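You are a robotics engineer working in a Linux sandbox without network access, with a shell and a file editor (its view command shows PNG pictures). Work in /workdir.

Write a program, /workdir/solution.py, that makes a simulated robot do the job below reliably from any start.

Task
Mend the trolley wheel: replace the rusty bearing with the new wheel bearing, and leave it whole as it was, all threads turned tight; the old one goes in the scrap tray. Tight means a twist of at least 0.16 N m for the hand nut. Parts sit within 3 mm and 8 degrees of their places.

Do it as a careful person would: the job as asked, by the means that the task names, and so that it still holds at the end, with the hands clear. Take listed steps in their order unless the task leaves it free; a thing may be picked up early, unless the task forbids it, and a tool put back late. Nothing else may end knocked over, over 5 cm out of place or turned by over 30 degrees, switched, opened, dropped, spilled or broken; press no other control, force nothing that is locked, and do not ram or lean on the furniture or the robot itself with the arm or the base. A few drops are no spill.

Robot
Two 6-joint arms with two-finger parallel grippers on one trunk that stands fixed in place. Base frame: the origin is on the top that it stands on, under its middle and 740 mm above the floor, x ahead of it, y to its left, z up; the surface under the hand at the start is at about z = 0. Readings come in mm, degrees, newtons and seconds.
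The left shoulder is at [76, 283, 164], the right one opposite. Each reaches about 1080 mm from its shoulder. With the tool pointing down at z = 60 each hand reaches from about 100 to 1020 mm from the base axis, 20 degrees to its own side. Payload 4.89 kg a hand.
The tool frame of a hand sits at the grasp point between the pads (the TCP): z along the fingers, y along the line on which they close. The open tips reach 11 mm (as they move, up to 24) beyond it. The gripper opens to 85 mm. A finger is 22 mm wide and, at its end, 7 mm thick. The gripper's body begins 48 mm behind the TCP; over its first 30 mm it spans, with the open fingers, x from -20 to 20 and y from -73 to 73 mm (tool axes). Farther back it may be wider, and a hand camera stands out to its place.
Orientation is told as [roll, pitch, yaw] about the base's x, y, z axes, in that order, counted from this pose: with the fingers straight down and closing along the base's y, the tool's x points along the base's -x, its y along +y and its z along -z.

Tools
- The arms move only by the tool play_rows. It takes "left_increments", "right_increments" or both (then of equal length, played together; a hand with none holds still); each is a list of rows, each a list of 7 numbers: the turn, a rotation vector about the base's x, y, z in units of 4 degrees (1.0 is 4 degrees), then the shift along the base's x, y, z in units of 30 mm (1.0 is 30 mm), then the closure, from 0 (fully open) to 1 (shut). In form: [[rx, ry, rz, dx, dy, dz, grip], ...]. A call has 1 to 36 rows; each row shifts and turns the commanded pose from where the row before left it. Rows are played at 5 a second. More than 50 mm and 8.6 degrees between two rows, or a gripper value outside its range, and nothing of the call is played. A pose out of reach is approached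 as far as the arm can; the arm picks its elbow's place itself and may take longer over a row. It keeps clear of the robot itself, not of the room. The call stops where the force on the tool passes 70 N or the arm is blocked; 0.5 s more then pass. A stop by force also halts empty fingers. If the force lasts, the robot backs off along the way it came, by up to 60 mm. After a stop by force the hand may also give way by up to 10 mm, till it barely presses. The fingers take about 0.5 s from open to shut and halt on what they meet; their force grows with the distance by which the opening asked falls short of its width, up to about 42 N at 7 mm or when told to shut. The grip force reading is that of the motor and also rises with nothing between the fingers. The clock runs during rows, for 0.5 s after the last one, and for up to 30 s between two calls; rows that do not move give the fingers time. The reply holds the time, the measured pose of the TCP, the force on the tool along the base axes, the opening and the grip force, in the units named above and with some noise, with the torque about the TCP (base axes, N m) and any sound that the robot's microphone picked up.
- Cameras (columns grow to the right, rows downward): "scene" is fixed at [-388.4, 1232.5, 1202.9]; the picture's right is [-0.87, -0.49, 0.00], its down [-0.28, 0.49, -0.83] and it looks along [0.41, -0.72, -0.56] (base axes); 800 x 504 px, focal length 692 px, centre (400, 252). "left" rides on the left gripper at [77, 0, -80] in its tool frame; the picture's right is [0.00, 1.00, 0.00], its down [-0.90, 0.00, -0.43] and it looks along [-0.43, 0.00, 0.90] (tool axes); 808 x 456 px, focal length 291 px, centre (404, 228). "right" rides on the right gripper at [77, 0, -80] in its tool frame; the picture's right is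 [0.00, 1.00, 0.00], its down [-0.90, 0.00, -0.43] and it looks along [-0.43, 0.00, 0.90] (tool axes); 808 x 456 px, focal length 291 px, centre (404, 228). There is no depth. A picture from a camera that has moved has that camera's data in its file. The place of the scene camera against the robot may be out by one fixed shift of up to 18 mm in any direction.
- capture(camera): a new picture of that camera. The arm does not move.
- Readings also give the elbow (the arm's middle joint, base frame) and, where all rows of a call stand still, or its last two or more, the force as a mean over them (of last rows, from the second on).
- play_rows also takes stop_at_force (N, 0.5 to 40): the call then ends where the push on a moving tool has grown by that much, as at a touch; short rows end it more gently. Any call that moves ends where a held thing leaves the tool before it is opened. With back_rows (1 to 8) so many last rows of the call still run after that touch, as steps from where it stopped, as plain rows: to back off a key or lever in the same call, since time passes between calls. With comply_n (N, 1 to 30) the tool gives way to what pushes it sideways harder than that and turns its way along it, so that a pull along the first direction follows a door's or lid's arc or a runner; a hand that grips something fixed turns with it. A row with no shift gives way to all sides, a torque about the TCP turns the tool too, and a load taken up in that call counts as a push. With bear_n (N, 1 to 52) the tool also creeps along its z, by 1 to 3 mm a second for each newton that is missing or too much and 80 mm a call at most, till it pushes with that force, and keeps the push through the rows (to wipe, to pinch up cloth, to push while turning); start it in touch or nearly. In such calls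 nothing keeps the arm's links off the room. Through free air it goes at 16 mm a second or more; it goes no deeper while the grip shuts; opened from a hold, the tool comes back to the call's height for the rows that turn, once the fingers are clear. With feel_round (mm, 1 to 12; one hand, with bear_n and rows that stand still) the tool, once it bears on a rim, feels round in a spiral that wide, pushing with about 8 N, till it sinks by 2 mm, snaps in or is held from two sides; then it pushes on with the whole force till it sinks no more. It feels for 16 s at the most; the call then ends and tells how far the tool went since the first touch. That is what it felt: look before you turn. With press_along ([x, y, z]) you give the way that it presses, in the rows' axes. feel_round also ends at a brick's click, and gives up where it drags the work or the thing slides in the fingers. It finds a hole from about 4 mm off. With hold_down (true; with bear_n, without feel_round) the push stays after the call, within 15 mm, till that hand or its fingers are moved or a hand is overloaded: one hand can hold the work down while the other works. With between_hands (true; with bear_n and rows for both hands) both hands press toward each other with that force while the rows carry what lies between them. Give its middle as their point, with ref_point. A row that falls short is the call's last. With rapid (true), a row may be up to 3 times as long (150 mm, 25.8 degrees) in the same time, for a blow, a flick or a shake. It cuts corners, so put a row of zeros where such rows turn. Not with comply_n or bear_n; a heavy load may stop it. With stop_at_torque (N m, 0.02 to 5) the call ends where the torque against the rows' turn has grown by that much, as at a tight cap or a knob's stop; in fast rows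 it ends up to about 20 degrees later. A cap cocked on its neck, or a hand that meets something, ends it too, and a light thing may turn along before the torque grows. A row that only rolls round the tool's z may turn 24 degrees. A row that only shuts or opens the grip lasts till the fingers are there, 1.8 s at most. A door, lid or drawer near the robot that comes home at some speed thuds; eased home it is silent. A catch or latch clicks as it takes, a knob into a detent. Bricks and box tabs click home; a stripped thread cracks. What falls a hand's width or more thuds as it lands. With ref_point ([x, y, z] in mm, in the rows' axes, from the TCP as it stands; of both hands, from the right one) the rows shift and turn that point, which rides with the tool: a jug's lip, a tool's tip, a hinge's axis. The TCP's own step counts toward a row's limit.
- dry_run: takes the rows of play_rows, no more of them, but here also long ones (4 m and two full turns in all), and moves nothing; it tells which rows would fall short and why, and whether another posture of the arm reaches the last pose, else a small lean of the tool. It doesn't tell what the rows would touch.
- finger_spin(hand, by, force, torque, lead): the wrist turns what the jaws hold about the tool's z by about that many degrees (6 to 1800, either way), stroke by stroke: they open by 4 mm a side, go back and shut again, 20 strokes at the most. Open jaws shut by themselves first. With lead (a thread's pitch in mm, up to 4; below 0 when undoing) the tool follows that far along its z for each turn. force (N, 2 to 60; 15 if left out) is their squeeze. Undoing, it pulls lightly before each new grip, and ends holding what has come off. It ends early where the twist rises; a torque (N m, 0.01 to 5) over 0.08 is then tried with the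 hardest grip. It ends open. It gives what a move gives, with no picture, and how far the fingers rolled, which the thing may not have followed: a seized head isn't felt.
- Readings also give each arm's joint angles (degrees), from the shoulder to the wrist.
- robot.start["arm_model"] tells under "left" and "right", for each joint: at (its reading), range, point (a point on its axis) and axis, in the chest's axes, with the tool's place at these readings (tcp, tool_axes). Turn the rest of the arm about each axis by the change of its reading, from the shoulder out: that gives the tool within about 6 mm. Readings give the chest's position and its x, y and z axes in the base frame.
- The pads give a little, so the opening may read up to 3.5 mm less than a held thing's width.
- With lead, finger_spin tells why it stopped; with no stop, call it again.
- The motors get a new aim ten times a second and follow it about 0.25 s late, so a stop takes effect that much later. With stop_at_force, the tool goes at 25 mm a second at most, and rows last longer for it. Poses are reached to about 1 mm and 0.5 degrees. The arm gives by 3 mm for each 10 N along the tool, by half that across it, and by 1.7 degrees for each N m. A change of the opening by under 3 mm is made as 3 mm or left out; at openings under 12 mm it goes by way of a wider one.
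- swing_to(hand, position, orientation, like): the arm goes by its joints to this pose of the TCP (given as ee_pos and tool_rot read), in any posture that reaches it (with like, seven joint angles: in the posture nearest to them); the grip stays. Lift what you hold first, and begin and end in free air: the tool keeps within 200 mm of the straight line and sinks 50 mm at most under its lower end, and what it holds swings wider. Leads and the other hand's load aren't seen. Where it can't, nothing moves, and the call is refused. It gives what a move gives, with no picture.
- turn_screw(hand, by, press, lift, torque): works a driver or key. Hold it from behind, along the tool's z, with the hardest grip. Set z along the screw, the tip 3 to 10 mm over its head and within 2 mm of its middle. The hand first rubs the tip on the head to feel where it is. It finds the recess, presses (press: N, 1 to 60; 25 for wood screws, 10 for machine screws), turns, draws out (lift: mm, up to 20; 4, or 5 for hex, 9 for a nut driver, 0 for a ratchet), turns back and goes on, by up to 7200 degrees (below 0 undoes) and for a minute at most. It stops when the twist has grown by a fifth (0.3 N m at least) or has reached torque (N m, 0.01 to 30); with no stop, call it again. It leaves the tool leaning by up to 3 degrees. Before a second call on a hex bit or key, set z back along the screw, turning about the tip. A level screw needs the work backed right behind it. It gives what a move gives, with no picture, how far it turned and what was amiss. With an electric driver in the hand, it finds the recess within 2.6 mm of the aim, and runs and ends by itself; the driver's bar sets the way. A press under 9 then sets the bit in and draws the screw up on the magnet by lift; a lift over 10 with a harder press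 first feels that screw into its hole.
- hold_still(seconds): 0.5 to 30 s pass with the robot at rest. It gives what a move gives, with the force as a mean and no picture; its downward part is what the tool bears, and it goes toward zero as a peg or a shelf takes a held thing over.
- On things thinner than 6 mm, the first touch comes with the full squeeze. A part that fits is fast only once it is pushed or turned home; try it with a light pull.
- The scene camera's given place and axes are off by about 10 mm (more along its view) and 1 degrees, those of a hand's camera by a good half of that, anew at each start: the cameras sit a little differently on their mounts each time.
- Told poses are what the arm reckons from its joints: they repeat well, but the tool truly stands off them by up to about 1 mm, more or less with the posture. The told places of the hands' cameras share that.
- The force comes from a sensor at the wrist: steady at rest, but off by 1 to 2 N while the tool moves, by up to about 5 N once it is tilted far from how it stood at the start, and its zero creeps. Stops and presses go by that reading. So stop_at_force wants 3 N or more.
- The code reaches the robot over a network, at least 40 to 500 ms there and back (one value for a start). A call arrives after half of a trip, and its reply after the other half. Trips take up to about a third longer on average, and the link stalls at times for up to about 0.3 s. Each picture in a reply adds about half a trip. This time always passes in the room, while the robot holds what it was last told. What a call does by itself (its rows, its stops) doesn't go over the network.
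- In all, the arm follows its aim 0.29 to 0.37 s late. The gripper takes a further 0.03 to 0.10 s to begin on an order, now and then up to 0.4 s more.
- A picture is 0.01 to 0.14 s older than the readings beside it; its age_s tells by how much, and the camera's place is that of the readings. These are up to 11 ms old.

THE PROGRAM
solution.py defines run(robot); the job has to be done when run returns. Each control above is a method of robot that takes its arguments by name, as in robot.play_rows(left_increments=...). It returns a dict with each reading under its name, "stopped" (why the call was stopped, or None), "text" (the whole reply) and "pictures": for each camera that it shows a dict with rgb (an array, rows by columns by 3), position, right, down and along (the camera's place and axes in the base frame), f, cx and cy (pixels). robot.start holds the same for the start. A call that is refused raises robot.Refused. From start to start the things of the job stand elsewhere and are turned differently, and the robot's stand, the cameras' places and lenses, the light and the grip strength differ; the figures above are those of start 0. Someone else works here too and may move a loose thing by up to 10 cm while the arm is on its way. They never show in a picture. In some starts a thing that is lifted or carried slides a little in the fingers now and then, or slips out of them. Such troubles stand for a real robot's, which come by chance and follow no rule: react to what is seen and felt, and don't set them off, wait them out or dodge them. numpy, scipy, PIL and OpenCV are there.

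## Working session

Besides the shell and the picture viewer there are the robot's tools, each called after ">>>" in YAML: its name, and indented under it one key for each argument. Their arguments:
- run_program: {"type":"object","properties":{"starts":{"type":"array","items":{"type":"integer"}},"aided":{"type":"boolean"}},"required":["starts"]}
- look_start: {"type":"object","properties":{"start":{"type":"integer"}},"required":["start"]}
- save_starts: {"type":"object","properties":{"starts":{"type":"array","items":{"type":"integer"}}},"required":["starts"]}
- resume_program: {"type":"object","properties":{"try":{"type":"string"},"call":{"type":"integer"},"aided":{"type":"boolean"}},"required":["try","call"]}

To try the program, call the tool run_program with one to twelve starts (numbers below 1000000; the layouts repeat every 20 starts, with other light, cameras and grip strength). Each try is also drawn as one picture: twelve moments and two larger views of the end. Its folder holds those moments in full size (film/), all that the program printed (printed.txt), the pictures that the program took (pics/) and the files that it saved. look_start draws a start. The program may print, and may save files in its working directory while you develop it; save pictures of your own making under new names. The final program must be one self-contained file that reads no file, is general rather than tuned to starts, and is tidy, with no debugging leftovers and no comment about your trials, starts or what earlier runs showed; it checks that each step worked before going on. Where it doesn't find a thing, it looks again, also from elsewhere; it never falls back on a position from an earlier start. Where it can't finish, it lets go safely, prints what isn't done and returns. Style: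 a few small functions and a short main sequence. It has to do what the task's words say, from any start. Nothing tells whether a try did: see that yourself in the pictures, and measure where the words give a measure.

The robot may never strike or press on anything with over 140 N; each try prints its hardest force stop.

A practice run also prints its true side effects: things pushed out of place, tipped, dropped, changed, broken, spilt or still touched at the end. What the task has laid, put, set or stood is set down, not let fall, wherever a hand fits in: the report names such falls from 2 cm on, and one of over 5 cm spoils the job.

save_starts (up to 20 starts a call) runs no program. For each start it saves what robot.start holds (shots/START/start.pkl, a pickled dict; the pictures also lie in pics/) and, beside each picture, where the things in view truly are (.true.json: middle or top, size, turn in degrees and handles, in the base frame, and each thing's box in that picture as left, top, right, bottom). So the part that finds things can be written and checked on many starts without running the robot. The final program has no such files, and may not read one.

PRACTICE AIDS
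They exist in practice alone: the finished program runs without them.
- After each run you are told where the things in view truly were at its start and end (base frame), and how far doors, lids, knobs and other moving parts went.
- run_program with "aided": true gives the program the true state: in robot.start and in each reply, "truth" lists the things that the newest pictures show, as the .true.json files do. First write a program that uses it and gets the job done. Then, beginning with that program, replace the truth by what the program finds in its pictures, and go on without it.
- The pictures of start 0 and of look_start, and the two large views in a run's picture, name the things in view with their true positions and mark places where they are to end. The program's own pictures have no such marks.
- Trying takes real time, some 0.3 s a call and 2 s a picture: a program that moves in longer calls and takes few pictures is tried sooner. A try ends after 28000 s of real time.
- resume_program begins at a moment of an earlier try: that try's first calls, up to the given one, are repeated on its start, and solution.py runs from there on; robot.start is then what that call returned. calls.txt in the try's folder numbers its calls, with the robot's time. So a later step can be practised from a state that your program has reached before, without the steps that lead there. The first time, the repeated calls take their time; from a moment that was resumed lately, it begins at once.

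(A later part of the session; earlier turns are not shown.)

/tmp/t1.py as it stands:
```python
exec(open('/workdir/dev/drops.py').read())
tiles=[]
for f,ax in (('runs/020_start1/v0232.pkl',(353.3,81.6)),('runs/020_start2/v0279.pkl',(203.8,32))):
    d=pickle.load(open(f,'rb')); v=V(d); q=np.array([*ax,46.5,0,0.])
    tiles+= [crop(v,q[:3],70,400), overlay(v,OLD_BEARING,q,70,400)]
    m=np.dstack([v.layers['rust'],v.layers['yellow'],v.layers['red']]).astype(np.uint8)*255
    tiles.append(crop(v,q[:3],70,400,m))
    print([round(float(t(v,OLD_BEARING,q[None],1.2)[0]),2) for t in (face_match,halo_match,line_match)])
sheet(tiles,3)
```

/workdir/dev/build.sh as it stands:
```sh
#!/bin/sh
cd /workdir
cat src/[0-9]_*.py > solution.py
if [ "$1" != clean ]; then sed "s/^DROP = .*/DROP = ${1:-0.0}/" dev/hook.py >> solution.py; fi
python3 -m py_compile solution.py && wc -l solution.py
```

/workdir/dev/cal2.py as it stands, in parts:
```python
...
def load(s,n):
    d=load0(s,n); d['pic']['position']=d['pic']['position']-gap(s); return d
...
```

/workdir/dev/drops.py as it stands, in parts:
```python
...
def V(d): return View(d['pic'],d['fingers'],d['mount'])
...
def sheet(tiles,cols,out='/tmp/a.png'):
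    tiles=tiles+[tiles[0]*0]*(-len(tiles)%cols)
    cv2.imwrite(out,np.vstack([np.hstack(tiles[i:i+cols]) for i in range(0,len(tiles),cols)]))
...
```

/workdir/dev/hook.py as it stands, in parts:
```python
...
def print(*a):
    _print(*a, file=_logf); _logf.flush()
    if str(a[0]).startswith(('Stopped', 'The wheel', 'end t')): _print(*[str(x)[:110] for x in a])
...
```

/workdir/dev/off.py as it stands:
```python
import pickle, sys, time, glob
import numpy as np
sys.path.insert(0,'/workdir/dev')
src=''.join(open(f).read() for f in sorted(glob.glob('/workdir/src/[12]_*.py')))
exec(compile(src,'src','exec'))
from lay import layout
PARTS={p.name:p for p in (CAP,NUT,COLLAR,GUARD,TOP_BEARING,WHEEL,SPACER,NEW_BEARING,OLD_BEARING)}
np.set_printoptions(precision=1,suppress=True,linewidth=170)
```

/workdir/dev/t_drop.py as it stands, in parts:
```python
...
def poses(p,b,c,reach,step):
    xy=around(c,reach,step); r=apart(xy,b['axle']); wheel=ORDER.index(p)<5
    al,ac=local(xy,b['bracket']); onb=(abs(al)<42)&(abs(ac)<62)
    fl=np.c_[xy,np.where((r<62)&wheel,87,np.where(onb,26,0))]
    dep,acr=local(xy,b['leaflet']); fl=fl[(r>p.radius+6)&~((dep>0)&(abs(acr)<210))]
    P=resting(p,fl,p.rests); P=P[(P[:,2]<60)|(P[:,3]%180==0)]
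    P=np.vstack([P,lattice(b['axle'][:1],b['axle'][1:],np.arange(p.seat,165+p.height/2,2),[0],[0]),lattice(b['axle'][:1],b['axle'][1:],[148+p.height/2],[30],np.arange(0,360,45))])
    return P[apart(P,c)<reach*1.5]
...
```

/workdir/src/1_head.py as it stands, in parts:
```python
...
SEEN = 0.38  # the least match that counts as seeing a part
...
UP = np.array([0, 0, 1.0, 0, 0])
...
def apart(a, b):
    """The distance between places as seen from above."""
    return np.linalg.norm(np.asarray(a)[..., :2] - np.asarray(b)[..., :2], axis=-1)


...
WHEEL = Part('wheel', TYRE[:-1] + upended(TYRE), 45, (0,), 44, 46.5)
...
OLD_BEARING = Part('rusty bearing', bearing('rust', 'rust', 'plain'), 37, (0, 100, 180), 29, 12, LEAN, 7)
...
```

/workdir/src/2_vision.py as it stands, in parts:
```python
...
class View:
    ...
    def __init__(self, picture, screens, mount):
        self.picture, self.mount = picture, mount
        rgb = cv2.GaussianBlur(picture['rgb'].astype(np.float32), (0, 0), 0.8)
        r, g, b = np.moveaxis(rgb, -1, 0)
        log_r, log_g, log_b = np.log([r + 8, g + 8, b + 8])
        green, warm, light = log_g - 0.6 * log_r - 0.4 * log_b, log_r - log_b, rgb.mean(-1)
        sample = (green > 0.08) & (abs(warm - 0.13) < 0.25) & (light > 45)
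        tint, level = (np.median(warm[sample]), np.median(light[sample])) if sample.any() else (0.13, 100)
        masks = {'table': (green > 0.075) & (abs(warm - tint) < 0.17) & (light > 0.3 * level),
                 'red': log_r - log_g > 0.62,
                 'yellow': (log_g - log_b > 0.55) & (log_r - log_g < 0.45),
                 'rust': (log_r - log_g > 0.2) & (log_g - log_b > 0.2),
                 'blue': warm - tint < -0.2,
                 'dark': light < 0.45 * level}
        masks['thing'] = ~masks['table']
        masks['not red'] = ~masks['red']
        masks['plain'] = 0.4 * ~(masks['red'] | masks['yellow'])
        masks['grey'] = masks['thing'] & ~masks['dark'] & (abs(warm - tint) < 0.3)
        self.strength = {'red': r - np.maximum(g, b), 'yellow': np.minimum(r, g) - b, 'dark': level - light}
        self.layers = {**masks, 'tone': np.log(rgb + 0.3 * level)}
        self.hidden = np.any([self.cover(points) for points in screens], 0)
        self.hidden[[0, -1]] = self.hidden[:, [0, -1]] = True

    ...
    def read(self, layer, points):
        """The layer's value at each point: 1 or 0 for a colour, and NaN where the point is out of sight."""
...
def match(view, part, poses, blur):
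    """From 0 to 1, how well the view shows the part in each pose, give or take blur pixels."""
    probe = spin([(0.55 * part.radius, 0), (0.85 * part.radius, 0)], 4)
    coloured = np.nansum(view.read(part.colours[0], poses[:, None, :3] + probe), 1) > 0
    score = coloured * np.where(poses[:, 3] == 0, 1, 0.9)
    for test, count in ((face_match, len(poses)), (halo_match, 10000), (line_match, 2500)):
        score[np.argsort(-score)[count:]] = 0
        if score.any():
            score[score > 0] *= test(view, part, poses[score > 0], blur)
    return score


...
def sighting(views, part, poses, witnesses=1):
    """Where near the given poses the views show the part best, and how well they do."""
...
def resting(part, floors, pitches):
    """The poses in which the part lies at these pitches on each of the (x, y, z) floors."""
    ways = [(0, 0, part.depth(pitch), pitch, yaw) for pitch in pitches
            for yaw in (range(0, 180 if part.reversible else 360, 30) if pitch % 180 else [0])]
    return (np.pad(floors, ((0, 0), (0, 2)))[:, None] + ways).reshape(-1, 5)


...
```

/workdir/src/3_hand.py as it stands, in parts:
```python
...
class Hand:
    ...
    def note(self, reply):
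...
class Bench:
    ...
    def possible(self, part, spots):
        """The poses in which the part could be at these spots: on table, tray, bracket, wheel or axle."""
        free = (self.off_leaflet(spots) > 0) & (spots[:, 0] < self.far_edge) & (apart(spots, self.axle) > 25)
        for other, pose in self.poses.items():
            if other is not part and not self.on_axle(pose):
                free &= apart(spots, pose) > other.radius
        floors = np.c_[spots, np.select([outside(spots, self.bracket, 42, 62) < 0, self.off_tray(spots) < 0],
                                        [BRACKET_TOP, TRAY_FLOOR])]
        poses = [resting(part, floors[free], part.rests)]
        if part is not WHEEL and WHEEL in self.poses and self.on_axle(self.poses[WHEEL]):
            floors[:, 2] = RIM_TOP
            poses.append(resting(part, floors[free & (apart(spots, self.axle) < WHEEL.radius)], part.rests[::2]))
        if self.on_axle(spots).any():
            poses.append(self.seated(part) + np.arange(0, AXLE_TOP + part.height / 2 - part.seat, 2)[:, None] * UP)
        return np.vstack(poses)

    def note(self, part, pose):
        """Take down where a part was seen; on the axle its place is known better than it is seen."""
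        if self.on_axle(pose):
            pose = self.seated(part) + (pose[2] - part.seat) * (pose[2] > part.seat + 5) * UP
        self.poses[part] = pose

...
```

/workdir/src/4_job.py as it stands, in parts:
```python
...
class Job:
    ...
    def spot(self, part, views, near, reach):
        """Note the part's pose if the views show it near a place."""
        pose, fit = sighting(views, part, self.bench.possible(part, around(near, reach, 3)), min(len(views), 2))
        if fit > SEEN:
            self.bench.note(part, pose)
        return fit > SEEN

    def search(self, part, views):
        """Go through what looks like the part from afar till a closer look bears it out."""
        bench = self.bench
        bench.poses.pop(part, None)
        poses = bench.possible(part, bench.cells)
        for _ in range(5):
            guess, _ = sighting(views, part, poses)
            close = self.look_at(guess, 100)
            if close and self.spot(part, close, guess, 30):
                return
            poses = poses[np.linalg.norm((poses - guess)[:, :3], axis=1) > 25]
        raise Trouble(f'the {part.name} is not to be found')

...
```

```bash
cd /workdir && python3 - <<'E'
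import re
p='src/2_vision.py'; s=open(p).read()
s=s.replace("""        green, warm, light = log_g - 0.6 * log_r - 0.4 * log_b, log_r - log_b, rgb.mean(-1)
""","""        red, yellow = log_r - log_g, log_g - log_b
        green, warm, light = 0.4 * yellow - 0.6 * red, red + yellow, rgb.mean(-1)
""")
s=s.replace("""                 'red': log_r - log_g > 0.62,
                 'yellow': (log_g - log_b > 0.55) & (log_r - log_g < 0.45),
                 'rust': (log_r - log_g > 0.2) & (log_g - log_b > 0.2),
""","""                 'red': (red > 0.55) & (yellow < 0.38 * red),
                 'rust': (red > 0.22) & (yellow > 0.38 * red) & (yellow < 1.6 * red),
                 'yellow': (yellow > 0.55) & (yellow > 1.6 * red),
""")
s=s.replace("""    score = coloured * np.where(poses[:, 3] == 0, 1, 0.9)
""","""    usual = (poses[:, 3] == 0) & ((poses[:, 2] == part.seat) | (poses[:, 2] < part.height / 2 + 5))
    score = coloured * np.where(usual, 1, 0.9)
""")
open(p,'w').write(s)
E
python3 /tmp/t1.py; cat dev/t_drop.py
```

```text
[0.75, 1.0, 0.54]
[0.79, 1.0, 0.59]
exec(open('/workdir/dev/drops.py').read())
from multiprocessing import Pool
ORDER=[CAP,NUT,COLLAR,GUARD,TOP_BEARING,WHEEL,SPACER,OLD_BEARING]
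def poses(p,b,c,reach,step):
    xy=around(c,reach,step); r=apart(xy,b['axle']); wheel=ORDER.index(p)<5
    al,ac=local(xy,b['bracket']); onb=(abs(al)<42)&(abs(ac)<62)
    fl=np.c_[xy,np.where((r<62)&wheel,87,np.where(onb,26,0))]
    dep,acr=local(xy,b['leaflet']); fl=fl[(r>p.radius+6)&~((dep>0)&(abs(acr)<210))]
    P=resting(p,fl,p.rests); P=P[(P[:,2]<60)|(P[:,3]%180==0)]
    P=np.vstack([P,lattice(b['axle'][:1],b['axle'][1:],np.arange(p.seat,165+p.height/2,2),[0],[0]),lattice(b['axle'][:1],b['axle'][1:],[148+p.height/2],[30],np.arange(0,360,45))])
    return P[apart(P,c)<reach*1.5]
def job(e):
    run,name,mode,far,near,o,b=e; p=PARTS[name]
    if not far or o is None: return
    t0=time.time(); c=np.array(o['centre']); fv=[V(d) for d in far]
    P=poses(p,b,c+[11,17,0],150,4)
    q,s=sighting(fv,p,P,W); t1=time.time()
    qf,sf=sighting(fv,p,P[np.linalg.norm(P[:,:3]-c,axis=1)>p.radius+12],W)
    line='%s %-13s true %s t%3d | far %s t%4.0f %.2f (%.1fs) false %.2f t%d at %s'%(run[-2:],name,(c-[*b['axle'],0]).round(),o['tilt'],(q[:3]-c).round(),q[3],s,t1-t0,sf,qf[3],(qf[:3]-[*b['axle'],0]).round())
    if near:
        nv=[V(d) for d in near]; t1=time.time()
        q,s=sighting(nv,p,poses(p,b,c+[3,2,0],20,2),2)
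        line+=' | near %s t%4.0f %.2f (%.1fs)'%(q[:3]-c,q[3],s,time.time()-t1)
    return line
W=int(sys.argv[1])
if __name__=='__main__':
    E=list(events()); seen=set(); keep=[]
    for e in E:
        if e[5] is None: continue
        if apart(e[5]['centre'],e[6]['axle'])<2:
            if (e[1] in seen) or e[0][-2:] in('14','15'): continue
            seen.add(e[1])
        keep.append(e)
    for l in Pool().map(job,keep,1):
        if l: print(l)
```

View /tmp/a.png

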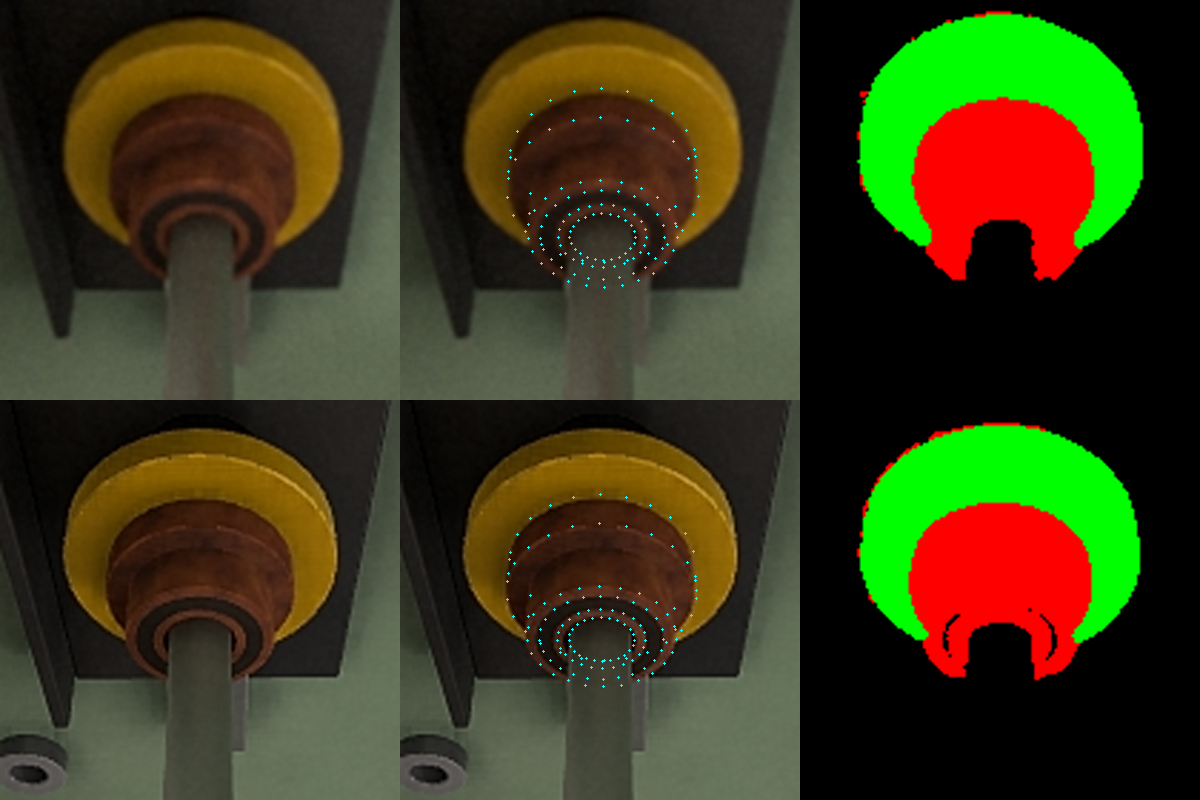

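```bash
cd /workdir && cat > /tmp/t3.py <<'E'
exec(open('/workdir/dev/drops.py').read())
for f,ax in (('runs/020_start1/v0232.pkl',(353.3,81.6)),('runs/020_start2/v0279.pkl',(203.8,32)),('runs/020_start2/v0358.pkl',(203.8,32))):
    d=pickle.load(open(f,'rb')); v=V(d); q=np.array([*ax,46.5,0,0.])
    print(sighting([v],OLD_BEARING,q+np.arange(0,100,2)[:,None]*UP))
E
python3 /tmp/t3.py; python3 dev/t_drop.py 2 | cut -c1-200; cut -c1-190 runs/020_start2/log.txt | sed -n 1,124p | grep -E "see|==|!!|dry"
```

```text
(array([353.4,  81.8,  46.5,   0. ,  32.9]), np.float64(0.42704662083826145))
(array([204.4,  32.4,  46.5,   0. ,   3.9]), np.float64(0.5169173903043043))
(array([204.1,  32.1,  46.5,   0. ,  -5.8]), np.float64(0.5067316567381722))
15 hand nut      true [  13. -124.    8.] t  0 | far [-1. -0. -0.] t   0 0.71 (1.0s) false 0.60 t0 at [ -82. -264.    8.] | near [-0.4  0.1 -0.5] t   0 0.71 (1.2s)
15 axle collar   true [  2.   2. 155.] t 39 | far [-1. -0. -4.] t   0 0.54 (0.9s) false 0.29 t0 at [-2. 66.  4.]
15 upper bearing true [-38.   8. 106.] t 18 | far [  7.  -1. -10.] t 180 0.41 (3.5s) false 0.21 t80 at [93. 49. 18.] | near [-1.2  0.7 -9.5] t   0 0.37 (3.7s)
15 wheel         true [ 137. -228.   27.] t  0 | far [-0.  1.  0.] t   0 0.61 (2.6s) false 0.12 t0 at [ 33. -61.  53.] | near [-0.9  0.2  0. ] t   0 0.55 (4.4s)
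15 spacer        true [  2.   4. 164.] t 21 | far [ 1.  3. -4.] t   0 0.51 (1.4s) false 0.28 t0 at [  2.   4. 140.] | near [-1.5 -1.4  0. ] t  30 0.52 (1.3s)
15 rusty bearing true [ 166. -426.   10.] t180 | far [ 0.  2. -0.] t   0 0.65 (2.4s) false 0.18 t100 at [ 182. -417.   18.] | near [-0.4  0.4 -0.5] t 180 0.62 (3.5s)
16 hub cap       true [ -0.  -1. 157.] t  0 | far [ 1.  2. -1.] t   0 0.68 (0.8s) false 0.18 t90 at [-12.  65.  14.]
16 hub cap       true [ -96. -116.   14.] t 90 | far [-1. -0. -0.] t  90 0.64 (1.0s) false 0.08 t180 at [ -83. -109.   10.] | near [ 0.1  0.2 -0.2] t  90 0.63 (1.6s)
16 hand nut      true [ -0.  -1. 146.] t  0 | far [ 0.  0. -2.] t   0 0.50 (1.1s) false 0.28 t0 at [166. -86.   8.]
16 hand nut      true [-198.   58.    8.] t  0 | far [-0.  1. -0.] t   0 0.85 (0.9s) false 0.18 t0 at [-31. -46.  34.] | near [-0.3  1.2 -0.5] t   0 0.72 (1.1s)
16 axle collar   true [ -0.  -1. 123.] t  0 | far [ 0.  1. -0.] t   0 0.64 (0.8s) false 0.30 t30 at [ -8.  -1. 152.]
16 axle collar   true [-33. -41.  92.] t180 | far [-0.  1. -0.] t   0 0.39 (0.9s) false 0.31 t0 at [  1. -69.   4.] | near [-1.1  0.9 -0.5] t   0 0.45 (1.0s)
16 thread guard  true [ -0.  -1. 113.] t  0 | far [-1. -0. -0.] t   0 0.49 (1.2s) false 0.30 t30 at [-11.   0. 154.]
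16 thread guard  true [-155.   98.    6.] t  0 | far [-0.  1. -0.] t   0 0.70 (1.1s) false 0.08 t0 at [-176.   75.    6.] | near [-0.1  1.1 -0.5] t   0 0.71 (1.3s)
16 upper bearing true [-0. -1. 98.] t180 | far [-1.  1. -0.] t   0 0.60 (2.7s) false 0.22 t0 at [ -5.  -4. 134.]
16 upper bearing true [-115.   -4.   10.] t  0 | far [-0.  2. -0.] t 180 0.44 (4.2s) false 0.32 t0 at [-199.   58.   10.] | near [-0.5  0.6 -0.5] t 180 0.54 (3.2s)
16 wheel         true [-0. -1. 72.] t  0 | far [-0.  0.  0.] t   0 0.53 (3.2s) false 0.12 t0 at [  0.  -5. 148.]
16 wheel         true [  7. 211.  27.] t  0 | far [-1.  1.  0.] t   0 0.63 (2.4s) false 0.06 t0 at [ 7. 78. 27.] | near [-0.8  0.8  0. ] t   0 0.58 (2.7s)
16 spacer        true [-0. -1. 72.] t  0 | far [-142.  101.  -61.] t  90 0.46 (1.2s) false 0.46 t90 at [-142.  101.   11.]
16 rusty bearing true [-0. -1. 47.] t  0 | far [-1.  1. -0.] t   0 0.20 (1.8s) false 0.13 t0 at [-7. -4. 78.]
16 rusty bearing true [  27. -159.   10.] t180 | far [ 0.  2. -0.] t   0 0.64 (3.7s) false 0.16 t100 at [ -94. -118.   18.] | near [-0.5  0.5 -0.5] t 180 0.62 (5.3s)
17 hub cap       true [ -40. -173.   10.] t  0 | far [ 0. -1.  0.] t   0 0.80 (2.2s) false 0.35 t90 at [   3. -121.   14.] | near [-0.2 -0.8  0.2] t   0 0.74 (2.0s)
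18 hub cap       true [ -48. -167.   10.] t  0 | far [-0.  1.  0.] t   0 0.77 (1.7s) false 0.36 t90 at [  51. -216.   14.] | near [-0.6 -0.1  0.2] t   0 0.68 (2.1s)
18 hand nut      true [-170.  -75.    8.] t  0 | far [ 0. -0. -0.] t   0 0.76 (0.9s) false 0.22 t0 at [ -6. -76.   8.] | near [-0.1 -0.7 -0.5] t   0 0.74 (1.3s)
18 axle collar   true [-91. 122.   5.] t  0 | far [-1.  1. -0.] t   0 0.54 (0.8s) false 0.26 t0 at [ 1. 94.  4.] | near [-1.1 -0.3 -0.5] t   0 0.61 (1.0s)
18 thread guard  true [  -6. -234.    6.] t  0 | far [-1.  1. -0.] t 180 0.70 (1.2s) false 0.12 t0 at [ -37. -236.    6.] | near [-1.   0.4 -0.5] t   0 0.72 (1.5s)
18 upper bearing true [-31. -33.  96.] t  0 | far [-0.  0.  0.] t 180 0.34 (4.8s) false 0.34 t0 at [-169.  -76.   10.] | near [0.4 0.1 0.5] t 180 0.50 (2.6s)
19 hub cap       true [-110. -343.   14.] t 90 | far [11. 71. -0.] t  90 0.33 (1.9s) false 0.33 t90 at [-100. -272.   14.] | near [ 0.5 -0.3 -0.2] t  90 0.53 (0.9s)
19 hand nut      true [-154.  -97.    8.] t  0 | far [-0.  1. -0.] t   0 0.80 (1.0s) false 0.29 t0 at [  10. -174.    8.] | near [-0.2  0.6 -0.5] t   0 0.71 (0.8s)
19 axle collar   true [-149. -206.    5.] t180 | far [-0.  1. -0.] t   0 0.63 (0.9s) false 0.33 t0 at [   8. -169.    4.] | near [ 0.   0.7 -0.5] t   0 0.64 (0.9s)
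19 thread guard  true [  31. -266.    6.] t  0 | far [ 0.  1. -0.] t   0 0.74 (1.2s) false 0.12 t0 at [   0. -275.    6.] | near [ 0.3  0.2 -0.5] t   0 0.73 (1.4s)
19 upper bearing true [ -7. -35.  97.] t178 | far [  20. -139.  -88.] t 180 0.53 (2.9s) false 0.52 t180 at [  12. -174.   10.] | near [-1.   0.3 -0.5] t   0 0.56 (2.5s)
20 hub cap       true [ -38. -166.   10.] t180 | far [1. 1. 0.] t   0 0.77 (1.4s) false 0.35 t90 at [  58. -204.   14.] | near [-0.2  0.7  0.2] t 180 0.68 (1.6s)
20 hand nut      true [-174. -176.    8.] t  0 | far [ 0. -0. -0.] t   0 0.82 (1.0s) false 0.33 t0 at [-144.  -62.    8.] | near [ 0.  -0.2 -0.5] t   0 0.75 (1.1s)
20 axle collar   true [ 13. -48.  92.] t  0 | far [-1. -1. -0.] t   0 0.57 (0.5s) false 0.26 t0 at [ -0. -94.   4.] | near [-0.8 -0.3 -0.5] t   0 0.49 (0.4s)
== search(new bearing,_) t 34.4 call 34
   see 34 new bearing [244.1 -83.8   9.5   0.   -3.6] fit 0.82 v10 18.9s | wheel bearing err [ 1.1  0.2 -0.5] tilt 0
   see 48 new bearing [243.7 -83.5   9.5   0.   -2.8] fit 0.68 v3 1.3s | wheel bearing err [ 0.7  0.5 -0.5] tilt 0
== pick_up(hub cap) t 77.1 call 48
   see 53 hub cap [204.   31.9 155.7   0.   15. ] fit 0.78 v1 0.0s | hub cap err [ 0.  -0.1 -0.3] tilt 0
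== set_down(_,0,_) t 92.9 call 56
   see 63 hub cap [ 304.1 -189.    10.2    0.   -22.4] fit 0.72 v1 0.3s | hub cap err [ 0.1 -1.   0.2] tilt 0
== pick_up(hand nut) t 104.5 call 63
   see 68 hand nut [204.3  32.4 135.5   0.   -5.3] fit 0.61 v1 0.1s | hand nut err [0.3 0.4 0.5] tilt 0
== set_down(_,0,_) t 196.8 call 113
   see 120 hand nut [ 388.  -195.8    7.5    0.    -0.7] fit 0.76 v1 0.2s | hand nut err [-0.   0.2 -0.5] tilt 0
== pick_up(axle collar) t 212.4 call 120
   see 125 axle collar [204.1  31.3 122.5   0.   31.6] fit 0.59 v1 0.1s | axle collar err [ 0.1 -0.7 -0.5] tilt 0
== set_down(_,0,_) t 226.0 call 128
   see 135 axle collar [267.5 156.    4.5   0.    1.2] fit 0.69 v1 0.2s | axle collar err [-0.5 -0.  -0.5] tilt 0
== pick_up(thread guard) t 236.9 call 135
   see 140 thread guard [203.8  31.2 112.5   0.   -0.6] fit 0.62 v1 0.2s | thread guard err [-0.2  0.2  0.5] tilt 0
== set_down(_,0,_) t 250.2 call 143
   see 150 thread guard [ 372.  -300.1    5.5    0.     2.3] fit 0.74 v1 0.3s | thread guard err [ 0.  -0.1 -0.5] tilt 0
== pick_up(upper bearing) t 262.3 call 150
   see 156 upper bearing [205.1  31.9  97.5   0.    5.7] fit 0.58 v1 0.3s | wheel bearing err [ 1.1 -0.1 -0.5] tilt 180
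== set_down(_,0,_) t 279.2 call 159
   see 166 upper bearing [135.7 -84.1   9.5   0.    0.6] fit 0.70 v1 0.6s 
== pick_up(wheel) t 289.7 call 166
   see 172 wheel [203.4  31.7  74.    0.   -3.7] fit 0.51 v1 0.4s 
== set_down(_,0,_) t 307.1 call 175
   see 182 wheel [ 395.9 -440.3   27.     0.    11.3] fit 0.61 v1 0.6s | spoked wheel err [-0.1 -0.3  0. ] tilt 0
== pick_up(spacer) t 319.9 call 182
   see 188 spacer [204.5  30.4  72.    0.    7.7] fit 0.62 v1 0.1s | spacer tube err [ 0.5 -1.6  0. ] tilt 0
  !! feel_to([204.2  21.9 210.5 -33.1  89.8],14) the spacer is not in the fingers [204.   22.  129.  -33.   89.8] 11.9 call 191
== recover(spacer,1) t 335.7 call 191
== search(spacer,_) t 366.6 call 217
   see 217 spacer [576.5 423.1  16.    0.   -1.5] fit 0.59 v7 2.1s | leaflet err [ 117.5  299.1 -117. ] tilt 0
      dry: right hand would fall short: row 8, 9, 10, 11, 12, 13, 14, 15, 16, 17, 18, 19, 20, 21, 22 (row 8: joint 3 at its end (1 
      dry: right hand would fall short: row 19, 20, 21, 22, 23, 24, 25, 26, 27, 28, 29, 30, 31, 32 (row 19: joint 3 at its end (1 i
      dry: right hand would fall short: row 3, 4, 5, 6, 7, 8, 9, 10, 11, 12, 13, 14, 15, 16, 17, 18, 19, 20, 21, 22 (row 3: joint 3
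      dry: right hand would fall short: row 3, 4, 5, 6, 7, 8, 16, 17, 18, 19, 20, 21, 22, 23, 24, 25, 26, 27, 28, 29, 30, 31, 32 (r
      dry: right hand would fall short: row 8, 9, 10, 11, 12, 13, 14, 15, 16, 17, 18, 19, 20, 21, 22 (row 8: joint 3 at its end (1 
      dry: right hand would fall short: row 19, 20, 21, 22, 23, 24, 25, 26, 27, 28, 29, 30, 31, 32 (row 19: joint 3 at its end (1 i
      dry: right hand would fall short: row 3, 4, 5, 6, 7, 8, 9, 10, 11, 12, 13, 14, 15, 16, 17, 18, 19, 20, 21, 22 (row 3: joint 3
      dry: right hand would fall short: row 3, 4, 5, 6, 7, 8, 9, 10, 11, 12, 13, 14, 15, 16, 17, 18, 19, 20, 21, 22, 23, 24, 25, 26
      dry: right hand would fall short: row 4, 5, 6, 7, 8, 9, 10, 11, 12, 13, 14, 15, 16, 17, 18, 19, 20, 21, 22 (row 4: joint 3 at
      dry: right hand would fall short: row 4, 5, 6, 17, 18, 19, 20, 21, 22, 23, 24, 25, 26, 27, 28, 29, 30, 31, 32 (row 4: joint 3
      dry: right hand would fall short: row 6, 7, 8, 9, 10, 11, 12, 13, 14, 15, 16, 17, 18, 19, 20, 21, 22 (row 6: joint 3 at its e
      dry: right hand would fall short: row 18, 19, 20, 21, 22, 23, 24, 25, 26, 27, 28, 29, 30, 31, 32 (row 18: joint 3 at its end 
      dry: right hand would fall short: row 7, 8, 9, 10, 11, 12, 13, 14, 15, 16, 17, 18, 19, 20, 21, 22 (row 7: joint 3 at its end 
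      dry: right hand would fall short: row 19, 20, 21, 22, 23, 24, 25, 26, 27, 28, 29, 30, 31, 32 (row 19: joint 3 at its end (1 i
      dry: right hand would fall short: row 3, 4, 5, 6, 7, 8, 9, 10, 11, 12, 13, 14, 15, 16, 17, 18, 19, 20, 21, 22 (row 3: joint 3
      dry: right hand would fall short: row 3, 4, 5, 6, 7, 8, 12, 13, 14, 16, 17, 18, 19, 20, 21, 22, 23, 24, 25, 26, 27, 28, 29, 3
      dry: right hand would fall short: row 7, 8, 9, 10, 11, 12, 13, 14, 15, 16, 17, 18, 19, 20, 21, 22 (row 7: joint 3 at its end 
      dry: right hand would fall short: row 19, 20, 21, 22, 23, 24, 25, 26, 27, 28, 29, 30, 31, 32 (row 19: joint 3 at its end (1 i
      dry: right hand would fall short: row 6, 7, 8, 9, 10, 11, 12, 13, 14, 15, 16, 17, 18, 19, 20, 21, 22 (row 6: joint 3 at its e
      dry: right hand would fall short: row 18, 19, 20, 21, 22, 23, 24, 25, 26, 27, 28, 29, 30, 31, 32 (row 18: joint 3 at its end 
      dry: right hand would fall short: row 7, 8, 9, 10, 11, 12, 13, 14, 15, 16, 17, 18, 19, 20, 21, 22 (row 7: joint 3 at its end 
      dry: right hand would fall short: row 18, 19, 20, 21, 22, 23, 24, 25, 26, 27, 28, 29, 30, 31, 32 (row 18: the arm would meet 
   see 239 spacer [195.4  52.9  37.   90.   13.1] fit 0.52 v7 2.0s | thread guard err [-8.6 20.9  5. ] tilt 180
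      dry: right hand would fall short: row 9, 10, 11, 12, 13, 14, 15, 16, 17, 18, 19, 20, 21, 22 (row 9: the arm would meet the ot
      dry: right hand would fall short: row 20, 21, 22, 23, 24, 25, 26, 27, 28, 29, 30, 31, 32 (row 20: the arm would meet the othe
      dry: right hand would fall short: row 9, 10, 11, 12, 13, 14, 15, 16, 17, 18, 19, 20, 21, 22 (row 9: the arm would meet the ot
      dry: right hand would fall short: row 20, 21 (row 20: the arm would meet the other arm; short by 37.0 mm and 0.0 degrees; ano
   see 257 spacer [201.9  32.8  72.    0.   11.7] fit 0.42 v3 0.5s 
== pick_up(spacer) t 394.0 call 257
   see 263 spacer [204.4  30.   72.    0.    7.3] fit 0.61 v1 0.1s | spacer tube err [ 0.4 -2.   0. ] tilt 0
== set_down(_,0,_) t 412.2 call 266
   see 273 spacer [ 468.1 -189.3   16.     0.   -19.7] fit 0.78 v1 0.2s 
== pick_up(rusty bearing) t 424.3 call 273
   see 279 rusty bearing [203.9  30.2  48.5   0.   -1.1] fit 0.32 v1 0.1s | rusty bearing err [-0.1 -1.8  1.5] tilt 0
```

```bash
cd /workdir && cat > /tmp/t4.py <<'E'
exec(open('/workdir/dev/drops.py').read())
tiles=[]
for run in sorted(glob.glob('runs/019_*')+glob.glob('runs/020_*')):
    b=pickle.load(open(run+'/bench.pkl','rb'))
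    nx=len(np.arange(-60,760,4))
    try: im=(b['room'].reshape(nx,-1)*4).clip(0,255).astype(np.uint8)
    except Exception as e: print(run,e,b.keys()); continue
    im=np.where(im>0,np.maximum(im,70),0).astype(np.uint8)[::-1,::-1]
    c=b['cells'][b['room']>8]; print(run,c.min(0),c.max(0))
    tiles.append(cv2.resize(np.dstack([im]*3),None,fx=1.2,fy=1.2))
sheet(tiles,4)
E
python3 /tmp/t4.py
```

```text
runs/019_start14 'room' dict_keys(['axle', 'bracket', 'leaflet', 'tray', 'far_edge'])
runs/019_start15 'room' dict_keys(['axle', 'bracket', 'leaflet', 'tray', 'far_edge'])
runs/019_start16 'room' dict_keys(['axle', 'bracket', 'leaflet', 'tray', 'far_edge'])
runs/019_start17 'room' dict_keys(['axle', 'bracket', 'leaflet', 'tray', 'far_edge'])
runs/019_start18 'room' dict_keys(['axle', 'bracket', 'leaflet', 'tray', 'far_edge'])
runs/019_start19 'room' dict_keys(['axle', 'bracket', 'leaflet', 'tray', 'far_edge'])
runs/019_start20 'room' dict_keys(['axle', 'bracket', 'leaflet', 'tray', 'far_edge'])
runs/019_start23 'room' dict_keys(['axle', 'bracket', 'leaflet', 'tray', 'far_edge'])
runs/020_start1 [ -52. -524.] [724. 468.]
runs/020_start2 [ -52. -592.] [576. 468.]
```

View /tmp/a.png

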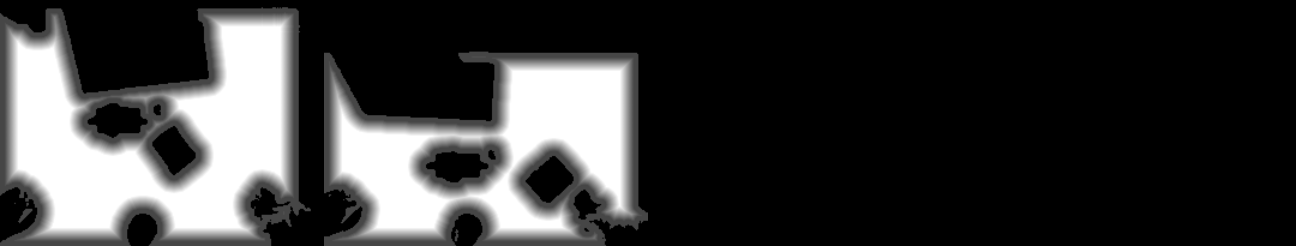

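```bash
cd /workdir && python3 - <<'E'
p='src/4_job.py'; s=open(p).read()
s=s.replace("""        for _ in range(5):
            guess, _ = sighting(views, part, poses)
""","""        for witnesses in (2, 2, 1, 1, 1, 1):
            guess, _ = sighting(views, part, poses, witnesses)
""")
s=s.replace("""        if fit > SEEN:
            self.bench.note(part, pose)
        return fit > SEEN
""","""        expected = part in self.bench.poses and np.linalg.norm((pose - self.bench.poses[part])[:4]) < 5
        seen = fit > SEEN * (0.7 if expected else 1)
        if seen:
            self.bench.note(part, pose)
        return seen
""")
open(p,'w').write(s)
p='src/3_hand.py'; s=open(p).read()
s=s.replace("""        poses = [resting(part, floors[free], part.rests)]
""","""        poses = [resting(part, floors[free & (apart(spots, self.axle) > 36)], part.rests)]
""")
s=s.replace("""            poses.append(resting(part, floors[free & (apart(spots, self.axle) < WHEEL.radius)], part.rests[::2]))
""","""            flat = [pitch for pitch in part.rests if pitch % 180 == 0]
            poses.append(resting(part, floors[free & (apart(spots, self.axle) < WHEEL.radius)], flat))
""")
open(p,'w').write(s)
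E
dev/build.sh
```

```text
1080 solution.py
```

>>> run_program:
  starts: [1,2]
  aided: true

```text
start 1: the program ran to its end; ended at 782 s after 395 calls; force stops 0; side effects: none; picture: runs/021_start1/film.png
truly, at the start (base frame, mm): wheel bearing middle [391.0, -49.0, 10.0], turned 136.0 degrees; wheel bearing middle [354.0, 82.0, 98.0], turned -90.0 degrees; thread guard middle [354.0, 82.0, 32.0], turned -90.0 degrees; thread guard middle [354.0, 82.0, 113.0], turned -90.0 degrees; spoked wheel middle [354.0, 82.0, 72.0], turned -90.0 degrees; axle collar middle [354.0, 82.0, 123.0], turned -90.0 degrees; hand nut middle [354.0, 82.0, 135.0], turned -90.0 degrees; hub cap middle [354.0, 82.0, 156.0], turned -90.0 degrees; scrap tray top [260.0, -102.0, 4.0], turned 37.0 degrees; leaflet middle [567.0, 0.0, 133.0], turned -83.0 degrees; light switch rocker middle [736.0, 600.0, 453.0], turned to 7.0 degrees (shut -7.0, open 7.0); scrap tray middle [260.0, -102.0, 15.0], turned 37.0 degrees
truly, at the end (base frame, mm): wheel bearing middle [354.0, 83.0, 47.0], turned 121.0 degrees; wheel bearing middle [354.0, 82.0, 98.0], turned -90.0 degrees; thread guard middle [354.0, 82.0, 32.0], turned -90.0 degrees; thread guard middle [354.0, 82.0, 113.0], turned -90.0 degrees; spoked wheel middle [355.0, 82.0, 72.0], turned -90.0 degrees; axle collar middle [354.0, 82.0, 123.0], turned -90.0 degrees; hand nut middle [354.0, 82.0, 135.0], turned -124.0 degrees; hub cap middle [354.0, 82.0, 156.0], turned -90.0 degrees; rusty bearing middle [261.0, -101.0, 14.0], turned -60.0 degrees; scrap tray top [260.0, -101.0, 4.0], turned 37.0 degrees; leaflet middle [567.0, 0.0, 133.0], turned -83.0 degrees; scrap tray middle [260.0, -101.0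, 15.0], turned 37.0 degrees
truly, parts that move: light switch rocker turns from -7 (shut) to 7 (open) degrees: 7 at the start, 7 to 7 on the way, 7 at the end
The wheel is mended and the rusty bearing is in the scrap tray.
end t 781.5 calls 395 test drops 0 cpu 39

start 2: the program ran to its end; ended at 814 s after 482 calls; force stops 0; side effects: none; picture: runs/021_start2/film.png
truly, at the start (base frame, mm): wheel bearing middle [243.0, -84.0, 10.0], turned 74.0 degrees; thread guard middle [204.0, 32.0, 113.0], turned -90.0 degrees; spoked wheel middle [204.0, 32.0, 72.0], turned -90.0 degrees; hand nut middle [204.0, 32.0, 135.0], turned -90.0 degrees; hub cap middle [204.0, 32.0, 156.0], turned -90.0 degrees; leaflet middle [459.0, 124.0, 133.0], turned -93.0 degrees
truly, at the end (base frame, mm): thread guard middle [204.0, 32.0, 113.0], turned -90.0 degrees; spoked wheel middle [204.0, 32.0, 72.0], turned -90.0 degrees; hand nut middle [204.0, 32.0, 135.0], turned -156.0 degrees; hub cap middle [204.0, 32.0, 156.0], turned -81.0 degrees; rusty bearing middle [163.0, -272.0, 14.0], turned 45.0 degrees; scrap tray top [162.0, -270.0, 4.0], turned 132.0 degrees; leaflet middle [459.0, 124.0, 133.0], turned -93.0 degrees; scrap tray middle [162.0, -270.0, 15.0], turned 132.0 degrees
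The wheel is mended and the rusty bearing is in the scrap tray.
end t 813.9 calls 482 test drops 0 cpu 42
```

```bash
cd /workdir; cut -c1-170 runs/021_start1/log.txt | sed -n '/pick_up(rusty/,$p' | grep -v "dry:"
```

```text
== pick_up(rusty bearing) t 363.1 call 195
   approach(rusty bearing) -> ('grip-33', True, array([353.7,  74. , 138.1, -33. ,  90. ]))
   see 201 rusty bearing [353.6  81.4  46.5   0.   32.8] fit 0.43 v1 0.1s 
   feel_to([353.5  74.3  72.8 -33.   90. ],4) -> False [353.3  74.3  72.5 -33.   90. ] w 42.8 F [2.2, 0.5, 2.6]
   close(grip-33) -> None [353.4  74.2  72.6 -33.1  89.8] w 28.8 F [2.5, 0.2, 3.3]
   feel_to([353.4  74.2 207.8 -33.1  89.8],14) -> False [353.   74.5 207.5 -32.9  90.1] w 28.8 F [1.5, 0.8, 1.5]
   spot_tray() -> [ 260.  -101.9   36. ]
== set_down(_,4,_) t 389.1 call 209
   feel_to([ 263.6 -108.1   27.8  -33.   120. ],3) -> True [ 264.1 -107.7   40.1  -32.7  120.1] w 28.8 F [1.9, 1.2, 3.3]
   see 216 rusty bearing [ 260.1 -101.1   13.5    0.     2.6] fit 0.62 v1 0.5s 
   spot_tray() -> [ 259.  -101.6   36. ]
== pick_up(new bearing) t 410.0 call 220
   approach(new bearing) -> ('grip-33', True, array([391.5, -55.8, 100.2, -33. , 104.6]))
   see 225 new bearing [390.4 -49.    9.5   0.   16.5] fit 0.58 v1 0.6s 
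   feel_to([392.2 -55.9  35.8 -33.  105. ],4) -> False [392.1 -55.8  36.6 -32.7 104.9] w 42.8 F [2.2, 1.2, 2.5]
   see 227 new bearing [390.4 -47.1   9.5   0.   31.8] fit 0.50 v1 0.6s 
   close(grip-33) -> None [392.  -56.   36.7 -33.1 105. ] w 28.8 F [2.4, 1.3, 4.3]
   feel_to([392.  -56.   51.7 -33.1 105. ],14) -> False [391.7 -56.   51.  -33.1 105.1] w 28.8 F [2.1, 1.9, 1.4]
== put_on() t 424.9 call 229
   feel_to([353.3  74.8  63.8 -33.   90. ],6) -> True [353.8  74.7  73.5 -33.2  89.7] w 28.8 F [2.2, 0.6, 3.2]
   see 236 new bearing [353.5  81.7  46.5   0.    4.3] fit 0.38 v1 0.3s 
== pick_up(spacer) t 439.1 call 236
   approach(spacer) -> ('grip-33', True, array([127.9,  87.9, 104.4, -33.1,  90.2]))
   see 242 spacer [127.8  97.5  16.    0.  -16.2] fit 0.75 v1 0.2s 
   feel_to([127.8  87.7  38.5 -33.   90. ],4) -> False [127.8  87.7  38.3 -33.1  90.2] w 36.0 F [1.7, 1.7, 2.8]
   see 244 spacer [127.1  94.9  16.    0.   14.4] fit 0.68 v1 0.2s 
   close(grip-33) -> None [128.   87.9  38.5 -32.7  90.1] w 22.0 F [1.6, 1.1, 2.9]
   feel_to([128.   87.9  53.5 -32.7  90.1],14) -> False [128.   87.8  52.8 -32.6  90.1] w 22.0 F [2.1, 0.7, 1.3]
== put_on() t 454.1 call 246
   feel_to([353.7  71.3  85.5 -33.   90. ],6) -> True [353.8  72.2  94.2 -33.3  90.2] w 22.0 F [2.6, 0.8, 3.7]
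   see 253 spacer [353.4  82.   72.    0.   22.9] fit 0.50 v1 0.0s 
== pick_up(wheel) t 468.2 call 253
   approach(wheel) -> ('grip0', True, array([ 416. , -383.5,  133.9,    0. ,   -0.1]))
   see 259 wheel [ 416.4 -383.5   27.     0.     8.3] fit 0.58 v1 0.5s 
   feel_to([ 416.4 -383.5   68.6    0.     0. ],4) -> False [ 416.3 -383.7   68.3    0.    -0.1] w 58.0 F [-1.1, 0.3, 0.6]
   see 261 wheel [ 416.4 -383.8   27.     0.    -4.1] fit 0.55 v1 0.5s 
   close(grip0) -> None [ 416.2 -383.8   68.4    0.    -0.1] w 43.9 F [-1.4, 0.1, 0.2]
   feel_to([ 416.2 -383.8   83.4    0.    -0.1],14) -> False [ 416.2 -383.5   83.2    0.1   -0.1] w 43.9 F [-0.3, 0.1, -2.4]
== put_on() t 484.4 call 263
   feel_to([353.9  82.7 104.6   0.    0. ],6) -> True [354.3  82.  113.4  -0.1  -0.2] w 43.9 F [-0.1, 0.2, -1.6]
   see 270 wheel [354.6  81.7  72.    0.   -4.7] fit 0.50 v1 0.3s 
== pick_up(upper bearing) t 500.5 call 270
   approach(upper bearing) -> ('grip0', True, array([459.9, 324.5, 101. ,  -0.1,   0. ]))
   see 276 upper bearing [460.  324.    9.5   0.    7.1] fit 0.67 v1 0.5s 
   feel_to([460.  324.   35.9   0.    0. ],4) -> False [460.6 324.4  36.1  -0.1   0. ] w 52.4 F [-0.5, -0.5, 0.8]
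   see 278 upper bearing [460.3 324.    9.5   0.   -2.7] fit 0.67 v1 0.5s 
   close(grip0) -> None [460.6 324.3  36.4  -0.1   0. ] w 38.0 F [-0.2, -0.7, 1.5]
   feel_to([460.6 324.3  51.4  -0.1   0. ],14) -> False [460.2 324.1  51.3  -0.1   0. ] w 38.0 F [-0.1, 0.2, -0.3]
== put_on() t 516.1 call 280
   feel_to([354.6  80.8 114.9   0.    0. ],6) -> True [354.5  81.3 124.4   0.    0. ] w 38.0 F [-0.6, -0.4, 1.7]
   see 287 upper bearing [353.7  81.8  97.5   0.  -22.8] fit 0.57 v1 0.2s | wheel bearing err [-0.3 -0.2 -0.5] tilt 180
== pick_up(thread guard) t 529.0 call 287
   approach(thread guard) -> ('grip0', True, array([ 363.6, -183.5,   86.8,    0. ,    0. ]))
   see 292 thread guard [ 363.9 -183.9    5.5    0.    15.2] fit 0.71 v1 0.3s | thread guard err [-1.1  0.1 -0.5] tilt 0
   feel_to([ 363.9 -183.9   21.4    0.     0. ],4) -> False [ 363.8 -184.2   21.4    0.     0. ] w 70.0 F [0.2, -0.3, 0.6]
   see 294 thread guard [ 363.6 -183.8    5.5    0.    12.3] fit 0.63 v1 0.2s | thread guard err [-1.4  0.2 -0.5] tilt 0
   close(grip0) -> None [ 363.9 -184.1   21.6    0.1    0. ] w 56.0 F [0.2, -0.3, 1.3]
   feel_to([ 363.9 -184.1   36.6    0.1    0. ],14) -> False [ 364.2 -184.3   36.5    0.     0. ] w 56.0 F [0.5, -0.3, -0.3]
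== put_on() t 542.6 call 296
   feel_to([354.4  81.3 119.4   0.    0. ],6) -> True [354.3  81.5 128.4   0.1   0. ] w 56.0 F [-0.1, 0.1, 1.6]
   see 303 thread guard [353.9  81.  112.5   0.   -5. ] fit 0.58 v1 0.2s | thread guard err [-0.1 -1.  -0.5] tilt 0
== pick_up(axle collar) t 555.0 call 303
   approach(axle collar) -> ('grip0', True, array([380.7, 304.8,  90.9,   0.1,   0. ]))
   see 308 axle collar [380.1 304.2   4.5   0.  -16.8] fit 0.67 v1 0.2s | axle collar err [ 0.1 -0.8 -0.5] tilt 0
   feel_to([380.1 304.2  26.    0.    0. ],4) -> False [380.1 304.3  26.3  -0.4   0. ] w 40.0 F [-0.6, 0.1, 1.0]
   see 310 axle collar [380.  304.    4.5   0.  -24.6] fit 0.64 v1 0.2s | axle collar err [-0.  -1.  -0.5] tilt 0
   close(grip0) -> None [380.1 304.3  26.4  -0.4   0. ] w 25.9 F [-0.5, -0.2, 1.5]
   feel_to([380.1 304.3  41.4  -0.4   0. ],14) -> False [380.1 304.2  40.9  -0.4   0. ] w 25.9 F [-0.7, 0.0, 0.7]
== put_on() t 568.1 call 312
   feel_to([353.7  81.1 135.    0.    0. ],6) -> True [353.6  81.3 144.2   0.1   0. ] w 25.9 F [-1.0, -0.4, 1.5]
   see 319 axle collar [354.6  80.7 122.5   0.   11.5] fit 0.56 v1 0.1s | axle collar err [ 0.6 -1.3 -0.5] tilt 0
== pick_up(hand nut) t 579.6 call 319
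   approach(hand nut) -> ('grip0', True, array([176.8,  -7.6,  90.5,  -0.3,  -0.1]))
   see 324 hand nut [176.7  -7.5   7.5   0.  -14.8] fit 0.70 v1 0.2s | hand nut err [-0.3 -0.5 -0.5] tilt 0
   feel_to([176.7  -7.5  25.2   0.    0. ],4) -> False [176.3  -7.2  25.9   0.2   0. ] w 53.6 F [-0.7, 0.0, 0.8]
   see 326 hand nut [176.3  -7.8   7.5   0.    8.4] fit 0.68 v1 0.2s | hand nut err [-0.7 -0.8 -0.5] tilt 0
   close(grip0) -> None [176.2  -7.3  25.8   0.2  -0.1] w 38.3 F [-0.9, -0.3, 0.9]
   feel_to([176.2  -7.3  40.8   0.2  -0.1],14) -> False [176.1  -7.8  40.4   0.2  -0.1] w 38.3 F [-0.2, 0.0, -0.1]
== put_on() t 592.4 call 328
   feel_to([354.   81.5 155.2   0.    0. ],6) -> True [353.5  81.6 163.9  -0.1  -0.1] w 38.3 F [-0.4, 0.5, 1.3]
   close(grip0) -> None [353.9  81.5 164.    0.  212.1] w 38.9 F [0.3, -1.0, 0.8]
   close(grip0) -> None [353.6  81.6 162.5  -0.1 212.1] w 38.9 F [-0.2, 0.2, 1.0]
   close(grip0) -> None [353.2  81.  161.2   0.  212.5] w 38.9 F [-0.1, -1.0, 1.5]
   close(grip0) -> None [354.4  81.8 159.4   0.4 212.3] w 38.9 F [1.7, -1.3, 1.0]
   close(grip0) -> None [353.4  81.1 158.4   0.2 211.9] w 38.9 F [-0.3, 0.5, 1.5]
   close(grip0) -> None [353.6  81.3 156.    0.2 212.3] w 38.9 F [-0.6, 0.4, 1.4]
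   close(grip0) -> None [352.9  80.8 154.3   0.2 212.1] w 38.9 F [0.2, -0.7, 0.3]
      >> 368 stopped in row 6 (right hand): the torque grew by the amount asked; the commanded pose is now the measured one
   tighten() -> z 154.1 T 0.24
   see 375 hand nut [353.2  80.9 135.5   0.  -14.7] fit 0.46 v1 0.1s | hand nut err [-0.8 -1.1  0.5] tilt 0
== pick_up(hub cap) t 748.2 call 375
   approach(hub cap) -> ('grip0', True, array([198.8,  72.9,  92.4,   0.1,   0.2]))
   see 380 hub cap [199.3  72.4  10.2   0.   13.6] fit 0.73 v1 0.3s | hub cap err [-0.7 -0.6  0.2] tilt 0
   feel_to([199.3  72.4  26.9   0.    0. ],4) -> False [199.7  72.   26.6  -0.3  -0.3] w 41.9 F [-0.7, -0.2, 0.6]
   see 382 hub cap [200.2  72.1  10.2   0.  -25.8] fit 0.69 v1 0.3s | hub cap err [ 0.2 -0.9  0.2] tilt 0
   close(grip0) -> None [199.6  72.   26.5  -0.3  -0.3] w 28.1 F [-0.4, -0.3, 0.9]
   feel_to([199.6  72.   41.5  -0.3  -0.3],20) -> False [199.4  71.8  42.1  -0.3  -0.3] w 28.1 F [-0.4, -0.1, -0.3]
== put_on() t 764.4 call 384
      >> 388 heard: snap
   feel_to([354.1  81.6 163.4   0.    0. ],16) -> True [354.   81.4 172.3  -0.2   0.2] w 28.1 F [-0.3, -1.3, 2.4]
   see 391 hub cap [353.4  81.3 155.7   0.   19.4] fit 0.71 v1 0.0s | hub cap err [-0.6 -0.7 -0.3] tilt 0
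The wheel is mended and the rusty bearing is in the scrap tray.
   feel_to([353.7  81.4 302.5  -0.2   0.2],10) -> False [353.9  81.1 302.3  -0.2   0.2] w 66.1 F [0.2, -0.4, -0.1]
   feel_to([353.9  81.2 304.2  -0.2   0.2],10) -> False [353.7  81.3 304.1  -0.2   0.2] w 79.9 F [-0.3, 0.0, 0.3]
end t 781.5 calls 395 test drops 0 cpu 39
```

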